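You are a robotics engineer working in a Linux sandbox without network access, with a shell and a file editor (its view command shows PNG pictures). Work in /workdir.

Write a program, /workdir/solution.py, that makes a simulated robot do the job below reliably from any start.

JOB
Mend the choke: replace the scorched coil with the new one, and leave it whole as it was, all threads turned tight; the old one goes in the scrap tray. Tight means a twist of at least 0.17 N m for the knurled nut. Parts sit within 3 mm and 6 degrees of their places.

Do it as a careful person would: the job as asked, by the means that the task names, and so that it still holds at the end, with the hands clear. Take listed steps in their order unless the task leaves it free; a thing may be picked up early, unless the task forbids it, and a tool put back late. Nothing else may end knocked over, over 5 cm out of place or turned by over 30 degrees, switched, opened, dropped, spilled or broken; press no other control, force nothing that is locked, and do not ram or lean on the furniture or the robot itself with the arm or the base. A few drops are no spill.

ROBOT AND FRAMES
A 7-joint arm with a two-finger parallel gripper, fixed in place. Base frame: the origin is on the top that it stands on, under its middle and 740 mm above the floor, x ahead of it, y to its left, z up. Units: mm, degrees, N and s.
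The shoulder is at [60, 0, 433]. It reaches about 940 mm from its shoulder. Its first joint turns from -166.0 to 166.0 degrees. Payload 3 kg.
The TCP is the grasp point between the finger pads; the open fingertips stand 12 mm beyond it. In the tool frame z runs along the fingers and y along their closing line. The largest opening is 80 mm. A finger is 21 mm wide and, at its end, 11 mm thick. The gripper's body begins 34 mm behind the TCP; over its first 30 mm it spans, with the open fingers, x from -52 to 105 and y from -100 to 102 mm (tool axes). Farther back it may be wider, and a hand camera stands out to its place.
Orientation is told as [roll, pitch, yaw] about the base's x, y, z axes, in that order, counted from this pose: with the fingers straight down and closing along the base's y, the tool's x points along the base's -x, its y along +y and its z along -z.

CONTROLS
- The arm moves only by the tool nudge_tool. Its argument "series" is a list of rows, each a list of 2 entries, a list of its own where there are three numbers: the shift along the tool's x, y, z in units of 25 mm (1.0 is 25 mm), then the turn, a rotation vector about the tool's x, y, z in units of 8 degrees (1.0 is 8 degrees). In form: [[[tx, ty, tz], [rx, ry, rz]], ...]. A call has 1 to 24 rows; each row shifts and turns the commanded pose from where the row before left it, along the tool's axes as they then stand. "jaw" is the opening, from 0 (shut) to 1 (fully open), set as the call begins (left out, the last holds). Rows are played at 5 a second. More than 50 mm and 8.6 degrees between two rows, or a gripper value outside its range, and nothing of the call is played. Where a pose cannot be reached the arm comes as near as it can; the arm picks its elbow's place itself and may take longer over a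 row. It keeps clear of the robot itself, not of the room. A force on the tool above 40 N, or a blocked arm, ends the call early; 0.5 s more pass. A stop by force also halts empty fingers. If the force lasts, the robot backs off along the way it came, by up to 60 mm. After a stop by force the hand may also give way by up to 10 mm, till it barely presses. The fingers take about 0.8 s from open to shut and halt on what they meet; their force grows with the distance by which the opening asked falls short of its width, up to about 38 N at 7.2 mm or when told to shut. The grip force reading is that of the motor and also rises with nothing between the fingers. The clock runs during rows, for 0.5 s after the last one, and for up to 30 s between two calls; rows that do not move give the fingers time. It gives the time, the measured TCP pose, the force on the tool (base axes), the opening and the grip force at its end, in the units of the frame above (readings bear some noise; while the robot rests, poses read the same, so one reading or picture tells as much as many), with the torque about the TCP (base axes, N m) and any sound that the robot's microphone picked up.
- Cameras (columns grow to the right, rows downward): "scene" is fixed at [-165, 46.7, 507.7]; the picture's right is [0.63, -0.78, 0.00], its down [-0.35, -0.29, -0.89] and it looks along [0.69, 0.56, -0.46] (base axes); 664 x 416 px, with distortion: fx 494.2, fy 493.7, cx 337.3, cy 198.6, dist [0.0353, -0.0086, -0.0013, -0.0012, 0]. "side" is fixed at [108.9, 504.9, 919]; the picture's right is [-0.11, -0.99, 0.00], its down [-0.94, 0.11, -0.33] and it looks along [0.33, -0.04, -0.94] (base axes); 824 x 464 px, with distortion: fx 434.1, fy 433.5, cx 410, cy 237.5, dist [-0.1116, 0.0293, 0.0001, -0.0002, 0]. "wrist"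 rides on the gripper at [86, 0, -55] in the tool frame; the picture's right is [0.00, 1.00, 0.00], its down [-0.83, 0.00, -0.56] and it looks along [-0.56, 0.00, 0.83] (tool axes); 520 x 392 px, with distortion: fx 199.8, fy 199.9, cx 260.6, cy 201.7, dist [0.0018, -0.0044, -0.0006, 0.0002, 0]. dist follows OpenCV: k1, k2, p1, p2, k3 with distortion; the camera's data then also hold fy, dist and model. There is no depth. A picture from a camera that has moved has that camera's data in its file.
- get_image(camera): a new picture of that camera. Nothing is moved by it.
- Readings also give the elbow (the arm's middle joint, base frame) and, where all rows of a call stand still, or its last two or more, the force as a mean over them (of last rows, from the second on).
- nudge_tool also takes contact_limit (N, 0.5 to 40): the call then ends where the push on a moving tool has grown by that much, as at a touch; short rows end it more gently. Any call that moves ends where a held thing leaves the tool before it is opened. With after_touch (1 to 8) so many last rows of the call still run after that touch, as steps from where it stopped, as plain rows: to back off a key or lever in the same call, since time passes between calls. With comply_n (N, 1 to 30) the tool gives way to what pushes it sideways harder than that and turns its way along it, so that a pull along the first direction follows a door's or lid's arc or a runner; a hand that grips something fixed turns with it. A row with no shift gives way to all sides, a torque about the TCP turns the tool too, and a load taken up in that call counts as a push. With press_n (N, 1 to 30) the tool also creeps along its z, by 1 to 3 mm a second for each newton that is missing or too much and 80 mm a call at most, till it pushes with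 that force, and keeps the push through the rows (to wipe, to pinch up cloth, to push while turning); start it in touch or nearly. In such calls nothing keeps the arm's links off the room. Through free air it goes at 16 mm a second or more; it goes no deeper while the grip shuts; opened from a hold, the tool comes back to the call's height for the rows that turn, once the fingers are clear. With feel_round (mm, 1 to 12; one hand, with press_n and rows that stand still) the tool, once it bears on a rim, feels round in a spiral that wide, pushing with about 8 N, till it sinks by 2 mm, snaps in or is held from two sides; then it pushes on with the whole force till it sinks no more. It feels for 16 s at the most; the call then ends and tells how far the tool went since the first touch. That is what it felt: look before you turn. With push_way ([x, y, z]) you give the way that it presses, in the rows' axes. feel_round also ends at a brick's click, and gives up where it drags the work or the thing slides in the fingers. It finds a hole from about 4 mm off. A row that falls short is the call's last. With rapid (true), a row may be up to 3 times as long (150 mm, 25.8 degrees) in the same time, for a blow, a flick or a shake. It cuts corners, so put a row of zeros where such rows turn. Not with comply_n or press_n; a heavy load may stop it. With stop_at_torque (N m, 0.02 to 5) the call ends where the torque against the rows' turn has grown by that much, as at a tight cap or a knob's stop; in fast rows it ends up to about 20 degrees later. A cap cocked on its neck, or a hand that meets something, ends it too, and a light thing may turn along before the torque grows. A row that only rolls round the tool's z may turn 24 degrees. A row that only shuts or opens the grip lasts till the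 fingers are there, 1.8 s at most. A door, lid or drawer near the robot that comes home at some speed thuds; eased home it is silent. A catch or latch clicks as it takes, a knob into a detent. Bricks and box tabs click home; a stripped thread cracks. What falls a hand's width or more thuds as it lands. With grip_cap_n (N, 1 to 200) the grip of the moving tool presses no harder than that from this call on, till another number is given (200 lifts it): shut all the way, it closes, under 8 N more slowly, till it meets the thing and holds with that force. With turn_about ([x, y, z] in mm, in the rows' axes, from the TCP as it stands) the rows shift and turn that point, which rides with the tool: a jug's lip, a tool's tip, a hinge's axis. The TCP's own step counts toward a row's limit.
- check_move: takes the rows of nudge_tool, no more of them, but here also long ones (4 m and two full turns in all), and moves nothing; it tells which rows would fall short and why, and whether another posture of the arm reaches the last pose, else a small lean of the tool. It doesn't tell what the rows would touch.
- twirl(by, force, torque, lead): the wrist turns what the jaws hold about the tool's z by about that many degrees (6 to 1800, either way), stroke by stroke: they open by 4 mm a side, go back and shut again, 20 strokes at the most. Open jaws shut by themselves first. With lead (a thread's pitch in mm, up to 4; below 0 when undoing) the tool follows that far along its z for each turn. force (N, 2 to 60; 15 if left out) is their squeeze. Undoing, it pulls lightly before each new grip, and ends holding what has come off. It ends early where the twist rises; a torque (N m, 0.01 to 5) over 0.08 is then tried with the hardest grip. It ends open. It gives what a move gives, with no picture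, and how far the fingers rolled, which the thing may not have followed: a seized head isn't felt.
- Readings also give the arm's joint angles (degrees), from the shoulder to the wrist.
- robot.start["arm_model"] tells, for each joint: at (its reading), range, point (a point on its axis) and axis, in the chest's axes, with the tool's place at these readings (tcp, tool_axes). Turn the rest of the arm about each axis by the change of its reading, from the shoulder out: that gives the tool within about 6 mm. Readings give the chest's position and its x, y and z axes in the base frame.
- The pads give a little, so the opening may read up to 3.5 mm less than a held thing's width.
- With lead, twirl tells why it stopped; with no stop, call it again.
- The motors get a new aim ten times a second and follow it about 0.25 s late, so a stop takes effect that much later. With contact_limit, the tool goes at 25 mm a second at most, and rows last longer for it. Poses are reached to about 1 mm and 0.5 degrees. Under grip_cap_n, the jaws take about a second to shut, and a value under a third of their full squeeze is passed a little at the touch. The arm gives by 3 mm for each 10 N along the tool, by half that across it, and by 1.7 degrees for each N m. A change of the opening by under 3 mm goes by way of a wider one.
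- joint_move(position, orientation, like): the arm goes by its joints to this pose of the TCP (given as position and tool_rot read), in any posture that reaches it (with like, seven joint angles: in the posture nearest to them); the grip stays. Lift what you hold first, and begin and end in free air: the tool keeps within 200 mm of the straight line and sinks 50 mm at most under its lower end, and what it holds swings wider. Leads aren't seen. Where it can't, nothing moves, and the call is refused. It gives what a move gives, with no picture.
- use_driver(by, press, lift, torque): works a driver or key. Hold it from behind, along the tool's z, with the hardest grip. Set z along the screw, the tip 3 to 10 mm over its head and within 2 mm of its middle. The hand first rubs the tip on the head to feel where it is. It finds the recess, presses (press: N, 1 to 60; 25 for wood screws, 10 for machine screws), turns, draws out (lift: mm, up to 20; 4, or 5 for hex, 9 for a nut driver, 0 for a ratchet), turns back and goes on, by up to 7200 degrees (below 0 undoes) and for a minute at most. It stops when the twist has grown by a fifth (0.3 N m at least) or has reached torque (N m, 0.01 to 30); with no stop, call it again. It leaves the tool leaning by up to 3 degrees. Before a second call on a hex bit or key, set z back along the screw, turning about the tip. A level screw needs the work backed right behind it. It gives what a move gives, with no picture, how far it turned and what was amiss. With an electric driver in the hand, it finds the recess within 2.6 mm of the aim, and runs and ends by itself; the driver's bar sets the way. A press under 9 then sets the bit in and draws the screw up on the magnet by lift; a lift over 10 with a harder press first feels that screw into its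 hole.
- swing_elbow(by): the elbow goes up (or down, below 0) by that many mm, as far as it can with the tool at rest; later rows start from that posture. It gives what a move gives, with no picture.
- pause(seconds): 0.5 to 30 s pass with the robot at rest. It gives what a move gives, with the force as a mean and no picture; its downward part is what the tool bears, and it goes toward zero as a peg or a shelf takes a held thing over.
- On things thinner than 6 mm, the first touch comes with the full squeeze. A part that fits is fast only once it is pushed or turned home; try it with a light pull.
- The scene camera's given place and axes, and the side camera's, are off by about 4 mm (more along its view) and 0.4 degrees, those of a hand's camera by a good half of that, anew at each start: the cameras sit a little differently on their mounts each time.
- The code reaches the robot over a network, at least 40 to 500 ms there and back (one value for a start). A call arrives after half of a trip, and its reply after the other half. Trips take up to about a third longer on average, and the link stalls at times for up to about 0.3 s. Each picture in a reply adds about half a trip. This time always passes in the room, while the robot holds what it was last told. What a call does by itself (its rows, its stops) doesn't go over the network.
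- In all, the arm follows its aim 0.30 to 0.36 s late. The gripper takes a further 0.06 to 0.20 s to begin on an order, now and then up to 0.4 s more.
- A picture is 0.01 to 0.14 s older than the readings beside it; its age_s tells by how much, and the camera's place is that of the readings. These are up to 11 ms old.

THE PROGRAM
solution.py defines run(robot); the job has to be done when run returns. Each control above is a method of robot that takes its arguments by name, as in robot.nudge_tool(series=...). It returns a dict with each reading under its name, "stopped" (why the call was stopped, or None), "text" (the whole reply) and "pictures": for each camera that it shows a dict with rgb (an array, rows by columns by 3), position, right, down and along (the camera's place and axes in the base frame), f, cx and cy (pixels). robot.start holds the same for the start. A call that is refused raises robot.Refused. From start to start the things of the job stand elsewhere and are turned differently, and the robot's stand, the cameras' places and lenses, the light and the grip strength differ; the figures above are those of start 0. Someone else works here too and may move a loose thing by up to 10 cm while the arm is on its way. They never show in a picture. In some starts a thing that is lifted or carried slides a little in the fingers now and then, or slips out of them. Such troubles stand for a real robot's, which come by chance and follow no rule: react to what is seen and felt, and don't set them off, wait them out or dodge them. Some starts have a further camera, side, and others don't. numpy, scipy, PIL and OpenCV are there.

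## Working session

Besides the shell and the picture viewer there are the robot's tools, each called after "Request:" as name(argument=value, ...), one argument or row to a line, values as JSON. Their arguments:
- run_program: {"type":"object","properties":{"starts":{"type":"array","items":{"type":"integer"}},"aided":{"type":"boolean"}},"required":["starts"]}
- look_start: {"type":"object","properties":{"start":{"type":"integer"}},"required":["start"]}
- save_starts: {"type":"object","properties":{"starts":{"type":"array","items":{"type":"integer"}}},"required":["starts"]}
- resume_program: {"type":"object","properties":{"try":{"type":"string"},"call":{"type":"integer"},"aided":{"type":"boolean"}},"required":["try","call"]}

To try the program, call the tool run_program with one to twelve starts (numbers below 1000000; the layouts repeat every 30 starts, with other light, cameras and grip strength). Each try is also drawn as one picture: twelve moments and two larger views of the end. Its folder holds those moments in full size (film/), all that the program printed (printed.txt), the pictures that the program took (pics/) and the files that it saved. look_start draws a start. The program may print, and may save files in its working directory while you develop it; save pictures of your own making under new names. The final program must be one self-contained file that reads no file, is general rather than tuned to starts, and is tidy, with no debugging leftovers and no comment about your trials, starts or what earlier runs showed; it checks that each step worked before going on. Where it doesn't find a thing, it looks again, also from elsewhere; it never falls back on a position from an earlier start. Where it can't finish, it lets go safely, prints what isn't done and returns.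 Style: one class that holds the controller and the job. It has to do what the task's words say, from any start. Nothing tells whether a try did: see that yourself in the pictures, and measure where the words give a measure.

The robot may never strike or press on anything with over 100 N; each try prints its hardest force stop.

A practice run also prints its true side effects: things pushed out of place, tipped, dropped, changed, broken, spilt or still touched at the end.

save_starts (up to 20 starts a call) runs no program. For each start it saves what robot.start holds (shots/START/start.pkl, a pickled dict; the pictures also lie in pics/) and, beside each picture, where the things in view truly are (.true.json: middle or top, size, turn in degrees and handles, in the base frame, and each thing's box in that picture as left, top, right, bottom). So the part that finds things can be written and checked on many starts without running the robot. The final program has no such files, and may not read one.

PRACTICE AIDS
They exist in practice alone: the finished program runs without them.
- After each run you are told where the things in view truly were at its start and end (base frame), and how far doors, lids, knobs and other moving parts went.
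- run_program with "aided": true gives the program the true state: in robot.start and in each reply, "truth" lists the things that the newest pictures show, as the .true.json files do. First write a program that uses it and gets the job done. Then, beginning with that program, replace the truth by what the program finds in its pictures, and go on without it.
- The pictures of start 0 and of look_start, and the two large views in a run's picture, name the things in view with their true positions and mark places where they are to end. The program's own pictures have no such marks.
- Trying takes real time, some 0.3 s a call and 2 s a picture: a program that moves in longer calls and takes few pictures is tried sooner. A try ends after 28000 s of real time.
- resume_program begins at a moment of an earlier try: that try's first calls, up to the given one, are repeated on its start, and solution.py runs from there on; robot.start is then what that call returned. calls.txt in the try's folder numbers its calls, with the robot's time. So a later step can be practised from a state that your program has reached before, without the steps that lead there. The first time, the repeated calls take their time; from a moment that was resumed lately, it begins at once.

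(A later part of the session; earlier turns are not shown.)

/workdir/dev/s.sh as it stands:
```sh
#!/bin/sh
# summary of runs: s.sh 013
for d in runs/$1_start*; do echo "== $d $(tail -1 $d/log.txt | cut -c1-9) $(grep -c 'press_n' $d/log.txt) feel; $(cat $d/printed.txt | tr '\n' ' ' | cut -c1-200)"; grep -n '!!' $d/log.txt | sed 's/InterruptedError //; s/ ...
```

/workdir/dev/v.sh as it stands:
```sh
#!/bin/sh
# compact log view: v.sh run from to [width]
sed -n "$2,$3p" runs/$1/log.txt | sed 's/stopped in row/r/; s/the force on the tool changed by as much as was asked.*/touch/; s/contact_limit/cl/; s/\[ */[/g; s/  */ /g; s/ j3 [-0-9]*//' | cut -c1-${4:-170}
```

```bash
cd /workdir && dev/s.sh 020 12 | cut -c1-110; grep -h INDUCED runs/020*/log.txt | sed 's/  */ /g' | tr '\n' ';'
```

```text
== runs/020_start11 cpu 242.2 2 feel; The choke is mended and the scorched coil is in the tray. 
273: !! the iron yoke slipped out of the fingers
319: !! the fingers cannot get round the iron yoke
377: !! the insulating bar had moved
494: !! the knurled nut slipped out of the fingers
542: !! the knurled nut needs a new grip
576: !! the knurled nut needs a new grip
== runs/020_start13 cpu 142.6 1 feel; The choke is mended and the scorched coil is in the tray. 
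177: !! the spacer ring slipped out of the fingers
212: !! the spacer ring needs a new grip
300: !! the new coil slipped out of the fingers
442: !! the iron yoke does not go over its posts
== runs/020_start16 cpu 321.2 4 feel; The choke is mended and the scorched coil is in the tray. 
181: !! the fingers did not close on the insulating bar
349: !! the fingers came down on something at the insulating bar
388: !! the insulating bar needs a new grip
454: !! the clamp bar slipped out of the fingers
487: !! the fingers cannot get round the clamp bar
549: !! the clamp bar does not go over its posts
562: !! the clamp bar had moved
582: !! the clamp bar slipped out of the fingers
671: !! the knurled nut had moved
== runs/020_start18 cpu 99.05 0 feel; Not done: putting the scorched coil in the tray, and all that follows it
85: !! the knurled nut slipped out of the fingers
227: !! the scorched coil slipped out of the fingers
263: !! the bench is not clear for the scorched coil
271: !! the arm was stopped on its way
276: !! the arm was stopped on its way
281: !! the arm was stopped on its way
286: !! the arm was stopped on its way
291: !! the arm was stopped on its way
296: !! the arm was stopped on its way
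301: !! the arm was stopped on its way
306: !! the arm was stopped on its way
312: !! the arm was stopped on its way
== runs/020_start21 cpu 248.0 2 feel; The choke is mended and the scorched coil is in the tray. 
113: !! the knurled nut slipped out of the fingers
161: !! the knurled nut slipped out of the fingers
197: !! the knurled nut needs a new grip
234: !! the knurled nut needs a new grip
454: !! the insulating bar slipped out of the fingers
487: !! the fingers cannot get round the insulating bar
== runs/020_start22 cpu 131.3 0 feel; The choke is mended and the scorched coil is in the tray. 
286: !! the spacer ring slipped out of the fingers
336: !! the spacer ring slipped out of the fingers
== runs/020_start23 cpu 160.3 0 feel; The choke is mended and the scorched coil is in the tray. 
161: !! the clamp bar slipped out of the fingers
415: !! the knurled nut slipped out of the fingers
== runs/020_start24 cpu 190.6 2 feel; The choke is mended and the scorched coil is in the tray. 
228: !! the scorched coil slipped out of the fingers
264: !! the scorched coil needs a new grip
295: !! the fingers came down on something at the scorched coil
371: !! the new coil slipped out of the fingers
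450: !! the spacer ring does not go over its posts
== runs/020_start25 cpu 165.3 0 feel; Not done: taking off the knurled nut, and all that follows it: the arm w
117: !! the knurled nut slipped out of the fingers
216: !! the arm was stopped on its way
222: !! the arm was stopped on its way
228: !! the arm was stopped on its way
234: !! the arm was stopped on its way
240: !! the arm was stopped on its way
246: !! the arm was stopped on its way
252: !! the arm was stopped on its way
258: !! the arm was stopped on its way
264: !! the arm was stopped on its way
270: !! the arm was stopped on its way
276: !! the arm was stopped on its way
== runs/020_start26 cpu 214.7 1 feel; The choke is mended and the scorched coil is in the tray. 
189: !! the scorched coil slipped out of the fingers
316: !! the arm was stopped on its way
325: !! the iron yoke slipped out of the fingers
406: !! the clamp bar slipped out of the fingers
== runs/020_start28 cpu 596.5 24 feel; Not done: taking off the iron yoke, and all that follows it: the finger
131: !! the clamp bar slipped out of the fingers
195: !! the iron yoke slipped out of the fingers
228: !! the fingers cannot get round the iron yoke
263: !! the hand is askew
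269: !! the arm was stopped on its way
275: !! the arm was stopped on its way
281: !! the arm was stopped on its way
287: !! the arm was stopped on its way
293: !! the arm was stopped on its way
299: !! the iron yoke slipped out of the fingers
333: !! the fingers cannot get round the iron yoke
366: !! the fingers cannot get round the iron yoke
== runs/020_start29 cpu 293.4 0 feel; The choke is mended and the scorched coil is in the tray. 
185: !! the iron yoke slipped out of the fingers
215: !! the iron yoke slipped out of the fingers
314: !! the new coil slipped out of the fingers
346: !! the new coil slipped out of the fingers
525: !! the knurled nut slipped out of the fingers
564: !! the fingers came down on something at the knurled nut
599: !! the knurled nut needs a new grip
633: !! the knurled nut needs a new grip
 INDUCED iron yoke [-103.5 -15.6 123.3]; INDUCED knurled nut [-86.7 14.8 131.6]; INDUCED spacer ring [-27.1 67.7 77.4]; INDUCED new coil [ 14.1 218.8 20.6]; INDUCED clamp bar [ 0.7 51.1 126.1]; INDUCED clamp bar [-64.3 165.9 40.1]; INDUCED knurled nut [-227.7 63.4 63.6]; INDUCED scorched coil [-58.5 54.4 101.1]; INDUCED knurled nut [-140.8 11.7 125.4]; INDUCED insulating bar [-6.8 98.5 56.7]; INDUCED spacer ring [-146.8 208.6 42.4]; INDUCED spacer ring [-50.4 156.2 39.9]; INDUCED clamp bar [ 0.4 0.4 124.5]; INDUCED knurled nut [-105.6 -120.5 53. ]; INDUCED scorched coil [-109.9 -27.9 124.3]; INDUCED new coil [-66.5 50.4 96.6]; INDUCED knurled nut [102.8 -0.2 125.6]; INDUCED scorched coil [-23.8 8.4 99.5]; INDUCED iron yoke [-233.7 220.4 20.6]; INDUCED clamp bar [ 0.5 0.1 125.8]; INDUCED iron yoke [ -1.9 -3. 125.4]; INDUCED new coil [-193.8 136.3 40.3]; INDUCED knurled nut [-205. -24.9 66. ];
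```

```bash
cd /workdir && dev/v.sh 020_start18 224 276 230 | grep -v "look$" | grep -v "jaw=1 *$"; echo; dev/v.sh 020_start25 114 222 200 | grep -v "look$" | grep -v "jaw=1 *$" | grep -v '^ *#.* n[0-9] .*jaw=0' | tail -42
```

```text
 INDUCED scorched coil [-58.5 54.4 101.1]
 #148 392s n2 [485.3 346. 117.1] 45.3 e [-2.2 -0.2 -0.4] [0.1 -0.1 -0.1] F [-0.2 -0.2 0.1] T0.02 op 47.9 jaw=0.60 
 #149 394s n2 [485.4 346.1 117.1] 45.3 e [-2.1 -0.1 -0.4] [0. 0. -0.1] F [0.2 0. 0.1] T0.00 op 0.3 jaw=0.00 
 !! InterruptedError the scorched coil slipped out of the fingers
> back_off
 #150 396s n2 [485.4 346.1 117.1] 45.3 e [-2.1 -0.1 -0.4] [0. 0. -0.1] F [0.1 0.1 0.2] T-0.01 op 40.0 jaw=0.50 
 #151 397s n2 [486.7 345.9 165.7] 45.3 e [-0.8 -0.3 0.7] [0.1 -0.1 -0.1] F [0.4 1.2 -0.3] T0.05 op 40.0 
> scrap scorched coil
 > hunt scorched coil
 #152 399s n4 [487.7 346.2 163.9] -45.9 e [0.4 0.1 -1.3] [0.1 0.4 -0.4] F [-0.3 0.2 -0.5] T0.00 op 40.0 
 #155 403s n4 [485.6 345.4 164.9] 44.1 e [0.4 0.4 0. ] [-0.1 0.1 0.4] F [-0.4 -0.2 -0.1] T0.01 op 79.8 
 #158 406s n4 [485.2 345.3 164.7] 134.1 e [0.1 0.2 -0.3] [-0.1 -0. 0.1] F [-0.7 0.1 0.3] T-0.02 op 79.8 
 #161 409s n4 [485.2 345.5 164.2] 224.1 e [0.2 0.5 -0.8] [-0.1 0. 0.3] F [0.2 -0.9 0.2] T-0.02 op 79.8 
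 > locate scorched coil [view,view,view,view] [485.7 346.4 98.6] 140
 = [(0.61, [519.0, 361.0, 27.0], 87), (0.61, [519.0, 360.0, 27.0], 87), (0.28, [422.0, 444.0, 26.0], 50)]
 = astray [-79.2 56.8 27.9] 87 ERR [0. 0.6 -0.2] yaw -89.9 tilt 88
 > pick_up scorched coil
 > plan_grasp scorched coil
 = (array([536. , 357.6, 28.8]), -10, array([-0. , -32.8, 0. ]), 'square', 0, 44, 15)
 #164 444s n10 [485.3 345.5 164.7] -9.9 e [0.2 0.4 -0.2] [0.1 0.1 -0.1] F [0.2 0.6 0.6] T-0.01 op 79.8 
 #165 446s n4 [535.5 359.8 144.2] -9.9 e [-0.5 2.2 -0.8] [-0. 0.3 0.1] F [-0.7 0.5 -0.1] T-0.01 op 58.0 jaw=0.72 
 #166 447s n2 [535.9 358.1 113.5] -9.9 e [-0.1 0.5 -0.3] [-0.1 0.2 0.1] F [-0.4 -0.2 -0.3] T0.01 op 58.0 jaw=0.72 
 #167 452s n20 [535.8 357.9 28.3] -9.9 e [-0.2 0.3 -0.5] [-0.1 0.2 0.2] F [1.1 -0.2 0.1] T0.02 op 58.0 cl=5 
 #168 454s n2 [535.9 357.9 28.2] -9.9 e [-0.1 0.3 -0.6] [-0.1 0.2 0.2] F [-0.2 0. 0. ] T-0.02 op 41.9 jaw=0.00 
 #169 456s n6 [536.1 358. 54.2] -9.9 e [0.1 0.4 0.4] [-0.1 0.2 0.2] F [0.1 0.6 -2.3] T0.00 op 41.9 cl=15 
 > set_aside
 > plan_parking scorched coil <[-15.2 0. 8.1] -180.0> [536. 357.6 53.8] [-9.87]
 = <[510. 130. 0.] 35.1>
 #170 463s n18 [510. 129.8 330.2] 35.1 e [0.5 0.2 0.2] [-0.1 -0. -0.1] F [-0.7 -0.7 -1.9] T-0.02 op 41.9 
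 #171 466s n14 [509.2 129.6 65.4] 35.1 e [-0.3 -0. 1.2] [0.3 -0. -0.1] F [-0.9 0.2 -1.4] T0.02 op 41.9 
 #172 468s n16 [509.2 129.2 63.4] 35.1 e [-0.3 -0.4 49.2] [0.2 0.2 -0.1] F [-0.3 -0.2 -2.5] T-0.01 op 41.9 cl=3.00 STOP r 3: touch
 !! InterruptedError the bench is not clear for the scorched coil
> back_off
 #173 469s n4 [508.3 130.5 166.2] 35.1 e [-0.9 1.3 1.2] [-0.3 -0.2 0. ] F [-0.5 -0.1 -1.4] T-0.02 op 41.9 
> scrap scorched coil
 > set_aside
 > plan_parking scorched coil <[-15.2 0. 8.1] -180.0> [508.5 130.2 166. ] [35.01]
 = <[700. -10. 0.] 80.0>
 #174 475s n15 [685. 4.1 328.2] 76.4 e [-14.9 14.7 -1.8] [0.1 0. -3.7] F [-2.3 1.8 -2. ] T0.05 op 41.9 STOP r 15: the force on the tool passed its limit at 40 N (the readings are from after the stop); the commanded pose is now the
 !! InterruptedError the arm was stopped on its way
> back_off
> scrap scorched coil
 > set_aside
 #175 477s n17 [685. 4.8 310.2] 76.4 e [-14.9 15.4 188.3] [0.2 0.3 -3.7] F [-0.2 -0.2 -2.7] T0.01 op 41.9 STOP r 3: the force on the tool passed its limit at 40 N (the readings are from after the stop); the commanded pose is now t
 !! InterruptedError the arm was stopped on its way

 #99 288s n4 [499.6 484.8 165.7] 232.8 e [-0.5 -0.2 0.7] [-0.1 -0.2 0.1] F [-0.1 0.1 -0.3] T0.01 op 80.3 
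 > locate knurled nut [view,view,view,view] [499.5 484.6 62.8] 30
 = [(0.24, [530.0, 464.0, 78.0], 75), (0.24, [526.0, 466.0, 78.0], 77)]
 #104 315s n4 [559.6 515.1 165.6] 140.8 e [-0.4 0.1 0.6] [0.1 0.1 -0.5] F [-0.7 0.6 0.2] T-0.02 op 80.3 
 #107 319s n4 [560.4 515. 165.7] 50.8 e [0.4 -0. 0.7] [0.1 0.1 -0.3] F [0. -0.3 0.1] T0.03 op 80.3 
 #110 322s n4 [560.8 515.4 165.7] -39.2 e [0.8 0.4 0.7] [0.2 -0.3 -0.3] F [1.4 0.4 0.5] T0.01 op 80.3 
 > locate knurled nut [view,view,view,view] [557.8 514.4 18.1] 30
 = [(0.32, [598.0, 509.0, 80.0], 60), (0.32, [569.0, 510.0, 23.0], 102)]
 #115 348s n4 [560. 515. 165.2] 50.8 e [0. 0. 0.2] [-0.1 -0.1 0.3] F [0.2 -0.7 -0.7] T-0.02 op 80.3 
 #118 351s n4 [560.5 514.5 164.9] 140.8 e [0.5 -0.5 -0.1] [0.1 -0.1 0.5] F [0.2 0.8 0.1] T0.01 op 80.3 
 #121 355s n4 [560.2 515.4 164.9] 230.8 e [0.2 0.4 -0.1] [0. 0.2 0.4] F [-0.6 0.6 -0.3] T-0.03 op 80.3 
 > locate knurled nut [view,view,view,view] [557.7 514.4 18.1] 30
 = [(0.31, [567.0, 510.0, 25.0], 104), (0.3, [604.0, 509.0, 83.0], 60)]
 #124 375s n4 [557.8 515.8 328.8] 230.8 e [-2.2 0.8 -1.2] [0.1 0.1 -0. ] F [-0.6 -0.1 -1.1] T0.00 op 80.3 
 #127 379s n4 [430.6 480.1 329.9] 147.4 e [0.8 0.1 -0.1] [0.1 0.2 -0.4] F [0.2 -0.1 -0.1] T-0.02 op 80.3 
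 #130 382s n4 [429.7 480. 329.7] 57.4 e [-0.4 -0. -0.3] [0.2 -0. -0.3] F [0.9 0.2 -0.4] T0.01 op 80.3 
 #133 386s n4 [430.2 480.6 330.2] -32.6 e [0.2 0.6 0.2] [0. -0.3 -0.3] F [0. 0. -0.1] T0.04 op 80.3 
 > locate knurled nut [view,view,view,view] [427.9 479.3 138.8] 330
 = [(0.55, [283.0, 329.0, 4.0], 57), (0.51, [105.0, 223.0, 14.0], 84), (0.34, [563.0, 509.0, 7.0], 85)]
 #138 416s n4 [270.3 330.3 165.4] 62.5 e [0.3 0.1 0.3] [-0.1 0. 0.5] F [0.3 0.6 -0.1] T0.01 op 80.3 
 #141 420s n4 [270.1 329.3 165.1] 152.5 e [0. -0.8 0.2] [-0.2 -0.1 0.4] F [-0.1 0.4 0.8] T-0.05 op 80.3 
 #144 423s n4 [270.2 329.8 164.8] 242.5 e [0.2 -0.1 -0.2] [-0.1 -0.2 0.4] F [-0.2 -0.1 -0.5] T-0.01 op 80.3 
 > locate knurled nut [view,view,view,view] [271.7 327.8 11.4] 30
 = [(0.49, [284.0, 329.0, 5.0], 57), (0.33, [283.0, 299.0, 24.0], 111)]
 = astray [228. 224.8 5.8] 57 ERR [0.4 0.6 -0.7] yaw -17.8 tilt 55
 > pick_up knurled nut
 > plan_grasp knurled nut
 = (array([272. , 328.5, 15.7]), 123, array([0., 15., -0.]), 'rough', 0, 28, 78)
 #147 440s n5 [270.2 330.1 165.1] 123.2 e [0.2 0.1 0.1] [0.1 0.2 -0.2] F [0.4 -0.2 0.6] T0.00 op 80.3 
 #150 448s n19 [271.8 327.5 16.2] 123.2 e [-0.2 -1. 0.5] [-0.1 0.1 0. ] F [0.7 0.1 -0.1] T0.00 op 41.8 cl=5 
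 #152 452s n5 [272.6 326.9 40.5] 123.2 e [0.6 -1.6 -0.2] [-0.1 0.1 0. ] F [0.6 0.3 -0.3] T-0.02 op 26.3 cl=15 
 > set_aside
 > plan_parking knurled nut <[2.5 -10. 11.5] 91.4> [272. 328.5 40.7] [123.25]
 = <[360. 140. 0.] -26.8>
 #153 461s n21 [346.4 166.8 65.2] -11.8 e [-11. 26.4 -8. ] [-1.9 7.3 21.9] F [0.9 0.9 -0.2] T0.04 op 26.3 out of reach, approached as far as the arm can: row 19 (row 19: joint 5 at its end (1 is at th
 !! InterruptedError the arm was stopped on its way
> back_off
 #154 463s n5 [348.9 167.1 146.1] -11.8 e [0.1 7.9 -18.9] [-4.6 8.1 6.5] F [-0.1 0.3 -0.1] T0.02 op 26.3 out of reach, approached as far as the arm can: row 5 (row 5: the arm would meet the robot's bo
> take_off knurled nut
 > set_aside
 #155 464s n8 [345.3 164.7 117.1] -11.8 e [-12.1 24.3 41.5] [0.3 2.8 21.7] F [0.4 0.4 -1. ] T0.01 op 26.3 out of reach, approached as far as the arm can: row 2 (row 2: joint 5 at its end (1 is at the 
 !! InterruptedError the arm was stopped on its way
```

```bash
cd /workdir; ls; wc -l dev/p*.py; cat dev/build.sh; cat dev/p4_job.py | sed -n 1,520p
```

```text
dev
pics
runs
shots
solution.py
start0
summ.py
  391 dev/p1_geom.py
   86 dev/p2_parts.py
  134 dev/p3_map.py
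 1067 dev/p4_job.py
 1678 total
#!/bin/sh
# build.sh [final | slip DROPS SALT]
cd /workdir/dev
cat p1_geom.py p2_parts.py p3_map.py p4_job.py > ../solution.py
[ "$1" = final ] || cat spy.py >> ../solution.py
[ "$1" = slip ] && { cat exp_slip.py; echo "DROPS=$2; SALT=$3"; } >> ../solution.py
python3 -c "import ast;ast.parse(open('../solution.py').read())"


# ----------------------------------------------------------------------------------------- arm

SHOULDER = np.array([60.0, 0.0, 433.0])
WRIST_REACH = (225, 710)      # from the shoulder
ROLL_RANGE = (-98, 202)       # the wrist's range of yaw, counted from the hand's bearing
NUT_REACH = (310, 780)        # radii at which the hand can turn a nut with the fingers down
LEAN_RANGE = np.array([[-30, -32, 0], [30, 45, 0]])     # about the tool's axes, near the bench
OVER_CHOKE = 145              # a height of the TCP that clears the choke
OVER_ALL = 330                # and one that clears everything on the bench
CLUTTER = 105                 # the height allowed for what is seen to stand up, but is not known
THREAD = 6.0                  # turns, of 1 mm each, from a stud's first thread to the nut's seat
TIGHT = 0.27
GRASP_PRICES = {"usual": 0, "square": 40, "rough": 200}
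MOUNT_SLACK = (2, 2, 3, 0.2, 0.2, 0.2)
STUD_FEET = np.array([[x, 0, 0] for x in STUDS])
ATTEMPTS = [(0, 0, 0), (0, 0, 0), (0, 0, 0.5), (0, 0, -0.5),    # along, across, twist
            (1, 0, 0), (-1, 0, 0), (0, 1, 0), (0, -1, 0)]

Setback = InterruptedError    # an attempt went wrong; look again and retry


def bearing(point):
    point = np.asarray(point)
    return np.degrees(np.arctan2(point[..., 1], point[..., 0] - SHOULDER[0]))


def radius(point):
    point = np.asarray(point)
    return np.hypot(point[..., 0] - SHOULDER[0], point[..., 1])


def around(distance, direction, height):
    return at_height(SHOULDER + ray(direction) * distance, height)


def overreach(point, fingers):
    """How far the wrist is out of its reach with the TCP at a point and the fingers this way."""
    back = SHOULDER - point + 207 * fingers
    wrist = np.hypot((back * fingers).sum(-1), np.linalg.norm(np.cross(back, fingers), axis=-1) - 88)
    return np.abs(wrist - wrist.clip(*WRIST_REACH))


def reachable(hand):
    """The same pose, but leaning in or out as far as the arm needs to get there."""
    leans = np.arange(-45, 45.1, 0.5)
    axes = turn(np.outer(leans, ray(bearing(spot(hand)) + 90))) @ hand[:3, :3]
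    return frame(spot(hand), axes[np.argmin(np.abs(leans) + 60 * overreach(spot(hand), axes[:, :, 2]))])


def hand_at(point, yaw):
    return frame(point, turn(UP * yaw) @ FINGERS_DOWN)


def leaning(point, yaw, pitch):
    return nudged(hand_at(point, yaw), [0, 0, 0, 0, pitch, 0])


def unwound(point, yaw):
    """A yaw as the wrist counts it at a point, without a jump anywhere in its range."""
    middle = bearing(point) + np.mean(ROLL_RANGE)
    return middle + wrap(yaw - middle)


def roll_left(point, yaw):
    """How far the wrist is from the nearer end of its range; below 0 it is beyond it."""
    return np.ptp(ROLL_RANGE) / 2 - np.abs(wrap(yaw - bearing(point) - np.mean(ROLL_RANGE)))


def yaw_of(hand):
    axes = hand[:3, :3] @ FINGERS_DOWN
    yaw = np.degrees(np.arctan2(axes[1, 0] - axes[0, 1], axes[0, 0] + axes[1, 1]))
    return float(unwound(spot(hand), yaw))


def lean_of(hand):
    """The turn about its own axes that has taken the hand from pointing straight down."""
    return turn_between(turn(UP * yaw_of(hand)) @ FINGERS_DOWN, hand[:3, :3])


def route(start, goal, step):
    """Poses of the hand along a straight line, close enough together to be rows."""
    first, last = (np.r_[spot(hand), yaw_of(hand), lean_of(hand)] for hand in (start, goal))
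    count = max(1, int(np.ceil(np.linalg.norm(last[:3] - first[:3]) / step)))
    while count < 200:
        poses = [reachable(hand_at(between[:3], between[3]) @ frame(UP * 0, turn(between[4:])))
                 for between in np.linspace(first, last, count + 1)[1:]]
        worst = max(np.linalg.norm(turn_between(a[:3, :3], b[:3, :3]))
                    for a, b in zip([start, *poses], poses))
        if worst < 8.4:
            return poses
        count = max(count + 1, int(count * worst / 8.4))
    raise Setback("the hand is askew")


@cache
def underside(opening, spacing=5):
    """Points on the lower faces of the fingers and of the gripper's body, in the tool frame."""
    gap = opening / 2
    faces = [(-10, 10, gap, gap + 11, 12), (-10, 10, gap, gap + 19, -2), (-12, 12, gap, gap + 26, -11),
             (-13, 13, gap + 15, gap + 56, -22), (-28, 28, 0, 104, -33), (-40, 40, 0, 90, -42),
             (-52, 70, 0, 35, -45), (68, 98, 0, 22, -49)]
    return np.array([(x, side * y, z) for x0, x1, y0, y1, z in faces for side in (-1, 1)
                     for x in np.linspace(x0, x1, int((x1 - x0) / spacing) + 2)
                     for y in np.linspace(y0, y1, int((y1 - y0) / spacing) + 2)])


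def failures(part, hand):
    """A price for each time that the hand, turned this way, has failed to get the part."""
    return sum(60 for other in part.tried if np.abs(other - hand)[:3, :3].max() < 0.3)


def righting(in_hand):
    """The lean that brings a held part as near to upright as the bench allows, and the tilt
    that is left."""
    wanted = turn_between(FINGERS_DOWN, in_hand[:3, :3].T)
    lean = wanted.clip(*LEAN_RANGE)
    return lean, float(np.linalg.norm(wanted - lean))


def standing(part, in_hand, foot, yaw):
    """The hand's pose that stands a held part on a point."""
    hand = hand_at(UP * 0, yaw) @ frame(UP * 0, turn(righting(in_hand)[0]))
    lowest = apply(hand @ in_hand, part.points)[:, 2].min()
    return frame(foot - at_height(apply(hand @ in_hand, part.waist), lowest), hand[:3, :3])


def grasps(part):
    """All the ways to have a loose part between the pads with the hand about upright.  Their kind
    is "usual" (as on the choke), "square" (pads flat on its sides) or "rough" (just anyhow)."""
    shifts = [0] if part.round else np.linspace(-1, 1, 9) * (part.length / 2 - 12)
    pitches = range(-180, 180, 15) if part.round else range(-45, 46, 15)
    vectors = [[0, pitch, 0] for pitch in pitches] + [[-90, 0, 0], [90, 0, 0]]
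    ways = [("square", pose, pivoted(pose, part.waist, vector) @ frame(part.waist, FINGERS_DOWN))
            for pose in alike(part, part.pose) for vector in vectors]
    ways += [("usual", pose, pose @ part.grip) for pose in alike(part, part.pose)]
    ways += [("rough", part.pose, leaning(apply(part.pose, part.waist), heading(part.pose) + yaw, pitch))
             for yaw in range(0, 360, 15 if part.round else 180) for pitch in range(-30, 46, 15)]
    for kind, pose, hand in ways:
        lean = lean_of(hand)
        if hand[2, 2] < 0 and np.abs(lean - lean.clip(*LEAN_RANGE)).max() < 2:
            width = float(np.ptp(apply(pose, part.points) @ hand[:3, 1]))
            for shift in [0] if kind == "usual" else shifts:
                yield Record(kind=kind, pose=pose, hand=frame(pose[:3, 0] * shift) @ hand,
                             width=width, shift=shift)


class ChokeRepair:
    """The controller and the job."""

    def __init__(self, robot):
        self.robot, self.reading = robot, robot.start
        self.aim, self.doubt = self.tool(), 0.1
        self.mount = inverse(self.tool()) @ view_of(robot.start["pictures"]["wrist"]).camera
        self.views, self.trail = [], []
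        self.choke = self.bench = self.free = None
        self.held = self.in_hand = None
        self.held_width, self.held_as_usual = 0.0, False
        self.nuts = [nut_on(x) for x in STUDS]
        self.bars = bars()
        self.rings = [ring_on(x) for x in LEGS]
        self.coils = [coil_on(x, "coil") for x in LEGS]
        self.new_coil, self.tray = coil_on(0, "new coil"), scrap_tray()
        self.new_coil.place = self.tray.place = "lost"
        self.parts = [*self.nuts, *self.bars, *self.rings, *self.coils, self.new_coil, self.tray]

    # ---------------------------------------------------------------------------------- moving

    def tool(self):
        axes = Rotation.from_euler("xyz", self.reading["tool_rot"], degrees=True).as_matrix()
        return frame(self.reading["position"], axes @ FINGERS_DOWN)

    def yaw(self):
        return yaw_of(self.aim)

    def play(self, poses, **options):
        """Take the commanded pose through these poses; False if the arm stopped before the end."""
        for first in range(0, len(poses), 24):
            batch = poses[first:first + 24]
            steps = [inverse(a) @ b for a, b in zip([self.aim, *batch], batch)]
            rows = [[(spot(step) / 25).round(5).tolist(),
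                     (turn_between(np.eye(3), step[:3, :3]) / 8).round(5).tolist()] for step in steps]
            self.reading = self.robot.nudge_tool(series=rows, **options)
            short = re.search(r"out of reach\D*(\d+)", self.reading["text"])
            if self.reading["stopped"] or "press_n" in options:
                self.aim, self.doubt = self.tool(), 4.0
            elif short:
                self.aim, self.doubt = batch[int(short.group(1)) - 1], 4.0
            else:
                self.aim = batch[-1]
                self.doubt += 0.3 * (sum(np.linalg.norm(spot(step)) for step in steps) / 300) ** 2
            self.check_hold()
            if self.reading["stopped"] or short:
                return False
        return True

    def check_hold(self):
        part = self.held
        if part and self.reading["opening"] < self.held_width - 6:
            part.pose, part.place, self.held = self.tool() @ self.in_hand, "lost", None
            raise Setback(f"the {part.name} slipped out of the fingers")

    def sweep(self, poses, **options):
        """Go through poses in free air.  Rows are relative, so the commanded pose is reckoned;
        at the end that reckoning is drawn toward the measured pose."""
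        if not self.play(poses, **options):
            raise Setback("the arm was stopped on its way")
        gain = self.doubt / (self.doubt + 1)
        error = inverse(self.aim) @ self.tool()
        self.aim = nudged(self.aim, gain * np.r_[spot(error), turn_between(np.eye(3), error[:3, :3])])
        self.doubt *= 1 - gain

    def move(self, goal, step, **options):
        return self.play(route(self.aim, goal, step), **options)

    def glide(self, goal, step=45, **options):
        self.sweep(route(self.aim, goal, step), **options)

    def rise(self, height):
        if self.aim[2, 3] < height - 1:
            self.glide(lifted_to(self.aim, height), step=30 if self.held else 45)

    def roll(self, by, lead=0.0, **options):
        """Turn about the fingers (anticlockwise from above), once they have opened or shut;
        lead is a rise at the end."""
        count = max(1, int(np.ceil(abs(by) / 23.9)))
        poses = [nudged(self.aim, [0, 0, 0, 0, 0, -by * (i + 1) / count]) for i in range(count)]
        poses = [self.aim] * ("jaw" in options) + poses
        return self.play(poses + [raised(poses[-1], lead)] * bool(lead), **options)

    def set_jaw(self, opening):
        self.play([self.aim] * 2, jaw=min(opening / 80, 1))

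    def lower(self, goal, careful, force=3.0, fine=2.0):
        """Go down to a pose, the last stretch slowly; True if something was touched."""
        brink = raised(goal, careful)
        poses = route(self.aim, brink, 5) if self.aim[2, 3] > brink[2, 3] + 1 else [self.aim]
        return not self.play(poses + route(poses[-1], goal, fine), contact_limit=force)

    def by_joints(self, point, roll):
        """Go by the joints into a posture with the elbow upright; False if there is no way."""
        towards = float(bearing(point))
        try:
            self.reading = self.robot.joint_move(
                position=point.tolist(), orientation=[0, 0, float(wrap(towards + roll))],
                like=[towards, -15, 0, 145, 0, 50, -roll])
        except self.robot.Refused:
            return False
        self.aim, self.doubt = self.tool(), 1.0
        return True

    def swing(self, point):
        """Go to a point high over the bench; if the stand's mast is in the way, pass inside it."""
        detours = [around(200, bearing(spot(self.aim)) + side, 700) for side in (35, 70, 0, -35, -70)]
        if not self.by_joints(point, -90):
            if not any(self.by_joints(via, -90) and self.by_joints(point, -90) for via in detours):
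                raise Setback("the arm finds no way to the bench")

    def least_height(self, goal):
        """OVER_ALL if the way to a pose passes closer to something tall than its ends lie."""
        if self.free is None:
            return 0
        way = look_up(room(~self.free), np.linspace(spot(self.aim), spot(goal), 30))
        return OVER_ALL * (way.min() < min(way[0], way[-1], 100) - 25)

    def travel(self, goal, **options):
        """Take the empty hand up, across and down to a pose in free air."""
        turning = yaw_of(goal) - self.yaw()
        if apart(spot(self.aim), spot(goal)) > 15 or abs(turning) > 10:
            height = max(OVER_CHOKE, goal[2, 3], self.least_height(goal))
            self.rise(height)
            if abs(turning) > 45:
                low, high = bearing(spot(self.aim)) + np.array(ROLL_RANGE)
                self.roll(np.clip(yaw_of(goal), low, high) - self.yaw())
            self.glide(lifted_to(goal, height), **options)
            if height - goal[2, 3] < 1:
                return
        self.glide(goal, step=30, **options)

    def carry(self, goal, floor=30):
        """Take the held part to just above a pose of the hand, as low as the things on the way
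        allow, so that it cannot fall far."""
        relief = np.maximum(spread(self.relief(), 15), floor)
        points = np.vstack([underside(self.held_width, 10), apply(self.in_hand, self.held.points)])
        way = [self.aim, *route(self.aim, goal, 30)]
        need = np.array([hand[2, 3] + overlap(relief, apply(hand, points)) + 12 for hand in way])
        need = np.maximum(maximum_filter1d(need, 3), self.least_height(goal))
        heights = np.minimum(np.maximum.accumulate(need), np.maximum.accumulate(need[::-1])[::-1])
        poses = [self.aim]
        for hand, height in zip(way, heights):
            poses += route(poses[-1], lifted_to(hand, height), 40)
        self.sweep(poses[1:])

    def nearest_yaw(self, point, yaws):
        yaws = [float(unwound(point, yaw)) for yaw in yaws if roll_left(point, yaw) >= 0]
        return min(yaws, key=lambda yaw: abs(yaw - self.yaw()))

    # ---------------------------------------------------------------------------------- seeing

    def look(self):
        view = view_of(self.robot.get_image(camera="wrist")["pictures"]["wrist"])
        view.tool = self.tool()
        view.camera = view.tool @ self.mount
        mask_hand(view, view.tool, self.reading["opening"])
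        return view

    def look_round(self, point, facing):
        """Pictures from one point, with the hand turned to each side that the wrist allows."""
        yaws = sorted(unwound(point, yaw) for yaw in facing + np.arange(0, 360, 90)
                      if roll_left(point, yaw) >= 0)
        views = []
        for yaw in yaws[::1 if self.yaw() < np.mean(yaws) else -1]:
            self.travel(hand_at(point, yaw), jaw=1)
            views.append(self.look())
        return views

    def reseat_camera(self, step, views):
        self.mount = nudged(self.mount, step)
        for view in views:
            view.camera = view.tool @ self.mount

    def assembly(self, *without):
        """The core and the parts that are on it, in the choke's frame."""
        seated = [part for part in self.parts
                  if part.place == "seat" and not any(part is other for other in without)]
        return placed(CORE) + [(frame(part.seat + UP * part.off), solid)
                               for part in seated for solid in part.solids]

    def seat_of(self, part):
        return self.choke @ frame(part.seat + UP * part.off)

    def loose(self, without=None):
        """The parts that lie about at known places, in the base frame."""
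        return [(part.pose, solid) for part in self.parts for solid in part.solids
                if part.place in ("bench", "tray", "astray") and part is not without]

    def scene(self, without=None):
        """Everything whose place is known, in the base frame."""
        return [(self.choke @ pose, solid) for pose, solid in self.assembly(without)] + self.loose(without)

    def relief(self, without=None):
        return np.maximum(relief_of(self.scene(without)), np.float32(CLUTTER) * ~self.free)

    def search_choke(self, views, centre, reach, mount_slack=(0,) * 6):
        """The best fit of the choke within reach of a point, or None if there is no good one."""
        body = self.assembly()
        poses = candidates(views, body, [(np.eye(4), range(0, 180, 3))], centre, reach, 3, 2 + reach // 100)
        if self.choke is not None:
            facing = heading(self.choke)
            poses = [self.choke] + [upright(spot(pose), facing + wrap(heading(pose) - facing, 180))
                                    for pose in poses]
        fits = [fit(views, body, pose, (5, 5, 0, 0, 0, 3), (), mount_slack) for pose in poses]
        best = max(fits, key=lambda found: found.score + 0.03 * (found is fits[0]))
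        return best if best.score > 0.38 and best.count > 250 else None

    def check_choke(self, view):
        """A setback, and a new study, if the picture does not show the choke where it was."""
        found = self.search_choke([view], spot(self.choke), 125)
        if found is None or np.abs(apply(inverse(self.choke) @ found.pose, STUD_FEET) - STUD_FEET).max() > 2.5:
            self.study_choke()
            raise Setback("the choke was not where it had been")

    def weigh_up(self, part, views, pose, slack):
        """Fit a part; its score is nil unless enough of it shows, in the right colour, and clear
        of the bench and of the other things."""
        others = [(place, solid) for place, solid in self.scene(part) if not solid.hollow]
        found = fit(views, placed(part.solids), pose, slack, others)
        inner = apply(found.pose, part.face - 4 * UP)
        sunk = apply(found.pose, part.points)[:, 2].min() < -4.5 or (
            part is not self.tray and hidden(inner, inner + 0.01 * UP, others).mean() > 0.3)
        if sunk or found.count < 40 or not part.tint(*colour_at(views, apply(found.pose, part.face))):
            found.score = 0.0
        return found

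    def see(self, part, views, centre, reach):
        """Find a part that stands on the bench within reach of a point."""
        tray = part is self.tray
        yaws = [0] if part.round else range(0, 90 if tray else 180, 3)
        poses = candidates(views, placed(part.solids), [(np.eye(4), yaws)], centre, reach,
                           3 if tray else 2, 6, part.tint)
        poses += [part.pose] * (part.place == "bench")
        slack = (6, 6, 0, 0, 0, 0 if part.round else 4)
        taken = relief_of(self.scene(part)) > 6
        fits = [self.weigh_up(part, views, pose, slack) for pose in poses
                if tray or not look_up(taken, spot(pose))]
        fits = [found for found in fits if found.score > (0.3 if tray else 0.42)]
        if not fits:
            return False
        best = max(fits, key=lambda found: found.score - 0.0007 * min(apart(spot(found.pose), centre), 150))
        part.pose, part.place = best.pose, "bench"
        return True

    def locate(self, part, views, centre, reach):
        """The best fits, at different places, of a part that may have come to rest in any way.
        Close by it may lie on anything; what has rolled far is down on the bench.  Glints can
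        mislead as to how a round part lies, so those get a second search."""
        relief = relief_of(self.scene(part))
        support = np.minimum(spread(relief, part.length / 2) + 3, 115 if reach < 200 else 5)
        limits = np.dstack([relief - part.width / 2, support])
        slack = (4, 4, 4, 10, 10, 0) if part.round else (4, 4, 4, 10, 3, 3)

        def search(centre, reach):
            poses = candidates(views, placed(part.solids), attitudes(part), centre, reach, 2.5, 25,
                               part.tint, limits)
            fits = [self.weigh_up(part, views, pose, slack) for pose in poses]
            best = []
            for found in sorted(fits, key=merit, reverse=True):
                if merit(found) > 0.2 and all(apart(spot(found.pose), spot(b.pose)) > 25 for b in best):
                    best.append(found)
            return best[:3]

        fits = search(centre, reach)
        if part.round:
            fits = [max([found, *search(spot(found.pose), 20)], key=merit) for found in fits]
        return sorted(fits, key=merit, reverse=True)

    def settle(self, part, pose):
        """Note where a part has been found."""
        pose = min(alike(part, pose), key=tilt)
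        lowest = apply(pose, part.points)[:, 2].min()
        part.pose, part.place = raised(pose, -lowest if lowest < 2 else 1), "astray"
        if tilt(pose) < 6 and lowest < 2:
            part.pose, part.place = upright(at_height(spot(pose), 0), heading(pose)), "bench"
        elif tilt(pose) < (8 if part.round else 3) and np.linalg.norm(spot(part.pose) - spot(self.seat_of(part))) < 3.5:
            part.place = "seat"

    def on_seat(self, part, views):
        slack = (2, 2, 2, 0, 0, 0) if part.round else (2, 2, 2, 0, 2, 1)
        found = self.weigh_up(part, views, self.seat_of(part), slack)
        return found.score > 0.35 and np.linalg.norm(spot(found.pose) - spot(self.seat_of(part))) < 3

    def look_over(self, point, height):
        """Pictures all round from as nearly above a point as the hand can turn freely."""
        clear = (radius(GRID) > 330) & (radius(GRID) < 800 - height / 4)
        spots = GRID[clear & ((room(~self.free) > 100) | (height >= OVER_ALL))]
        nearest = spots[np.linalg.norm(spots - at_height(point, 0), axis=1).argmin()]
        return self.look_round(at_height(nearest, height), bearing(nearest) + 5)

    def hunt(self, part):
        """Look for a lost part from above where it last was, then from further up and further off."""
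        last = apply(part.pose, part.waist)
        stations = [(last, 165, 140), (last, OVER_ALL, 330), (last, 200, 180)]
        stations += [(around(520, np.clip(bearing(last) + side, -100, 95), 0), OVER_ALL, 350) for side in (0, 40, -40)]
        for centre, height, reach in stations:
            for found in self.locate(part, self.look_over(centre, height), centre, reach):
                point = apply(found.pose, part.waist)
                fits = [found]
                if height > 165 or apart(point, centre) > 70:
                    fits = self.locate(part, self.look_over(point, 165), point, 30)
                if fits and merit(fits[0]) > 0.38:
                    return self.settle(part, fits[0].pose)
        raise RuntimeError(f"the {part.name} is nowhere to be seen")

    def first_bearing(self):
        """Toward the reddest spot in the first pictures, which is likely to be the tray."""
        redness = np.zeros(GRID.shape[:2], np.float32)
        for picture in self.robot.start["pictures"].values():
            view = view_of(picture)
            r, g, _ = sample(view.image, project(view, GRID + UP * 15), border=cv2.BORDER_CONSTANT).T
            redness += (r > 1.6 * g + 10).T
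        redness = cv2.GaussianBlur(redness, (0, 0), 30 / CELL) * (radius(GRID) < 850)
        return float(bearing(GRID.reshape(-1, 3)[redness.argmax()])) if redness.any() else 0.0

    def survey(self):
        """Look all round from above until the choke, the new coil and the tray are found."""
        self.rise(390)
        first = self.first_bearing()
        for towards in np.clip(first + np.array([0, 50, -50, 100, -100]), -100, 95):
            self.swing(around(410, towards, 390))
            views = self.look_round(spot(self.aim), self.yaw())
            self.views += views
            centre = around(500, towards, 0)
            found = self.choke is None and self.search_choke(views, centre, 400, MOUNT_SLACK)
            if found:
                self.choke = found.pose
                self.reseat_camera(found.mount, self.views)
            if self.choke is not None:
                wanted = [part for part in (self.tray, self.new_coil) if part.place == "lost"]
                if all([self.see(part, views, centre, 450) for part in wanted]):
                    return
        raise RuntimeError("the choke, the new coil and the tray were not all found")

    def study_choke(self):
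        """Look at the choke from above and then from several sides: this places it, and the camera
        on the hand.  Parts that were put back may sit a little off, so they are left out."""
        for side in (0, 180, 90):
            point = at_height(spot(self.choke), OVER_ALL)
            self.travel(hand_at(point, self.nearest_yaw(point, self.yaw() + side + np.array([0, 70]))))
            overview = self.look()
            found = self.search_choke([overview], spot(self.choke), 200)
            if found:
                break
        else:
            raise Setback("the choke is not where it was")
        self.choke = found.pose
        views = self.look_round(at_height(spot(self.choke), 175), heading(self.choke))
        put_back = [part for part in self.parts if part.pose is not None and part.place == "seat"]
        covers = [(self.seat_of(part), solid) for part in put_back for solid in part.solids]
        found = fit(views, self.assembly(*put_back), self.choke, (5, 5, 0, 0, 0, 3), covers,
                    MOUNT_SLACK, spans=(14, 8, 4, 2.5))
        if found.score < 0.42:
            raise Setback("the choke does not look the same from all sides")
        self.choke = found.pose
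        self.views += [overview, *views]
        self.reseat_camera(found.mount, self.views)
        return views

    def scorched_leg(self, views):
        """The index of the coil whose winding is darkest."""
        def brightness(coil):
            winding = (ray(np.arange(0, 360, 15))[:, None] * 22 + np.outer([6, 12, 18, 24], UP))
            points = apply(self.choke, winding.reshape(-1, 3) + coil.seat)
            return max(colour_at([view], points[~hidden(points, spot(view.camera), self.scene())])[0]
                       for view in views if abs(wrap(heading(view.tool) - heading(self.choke), 180)) > 45)
        return int(np.argmin([brightness(coil) for coil in self.coils]))

    # -------------------------------------------------------------------------------- planning

    def seat_yaws(self, part):
```

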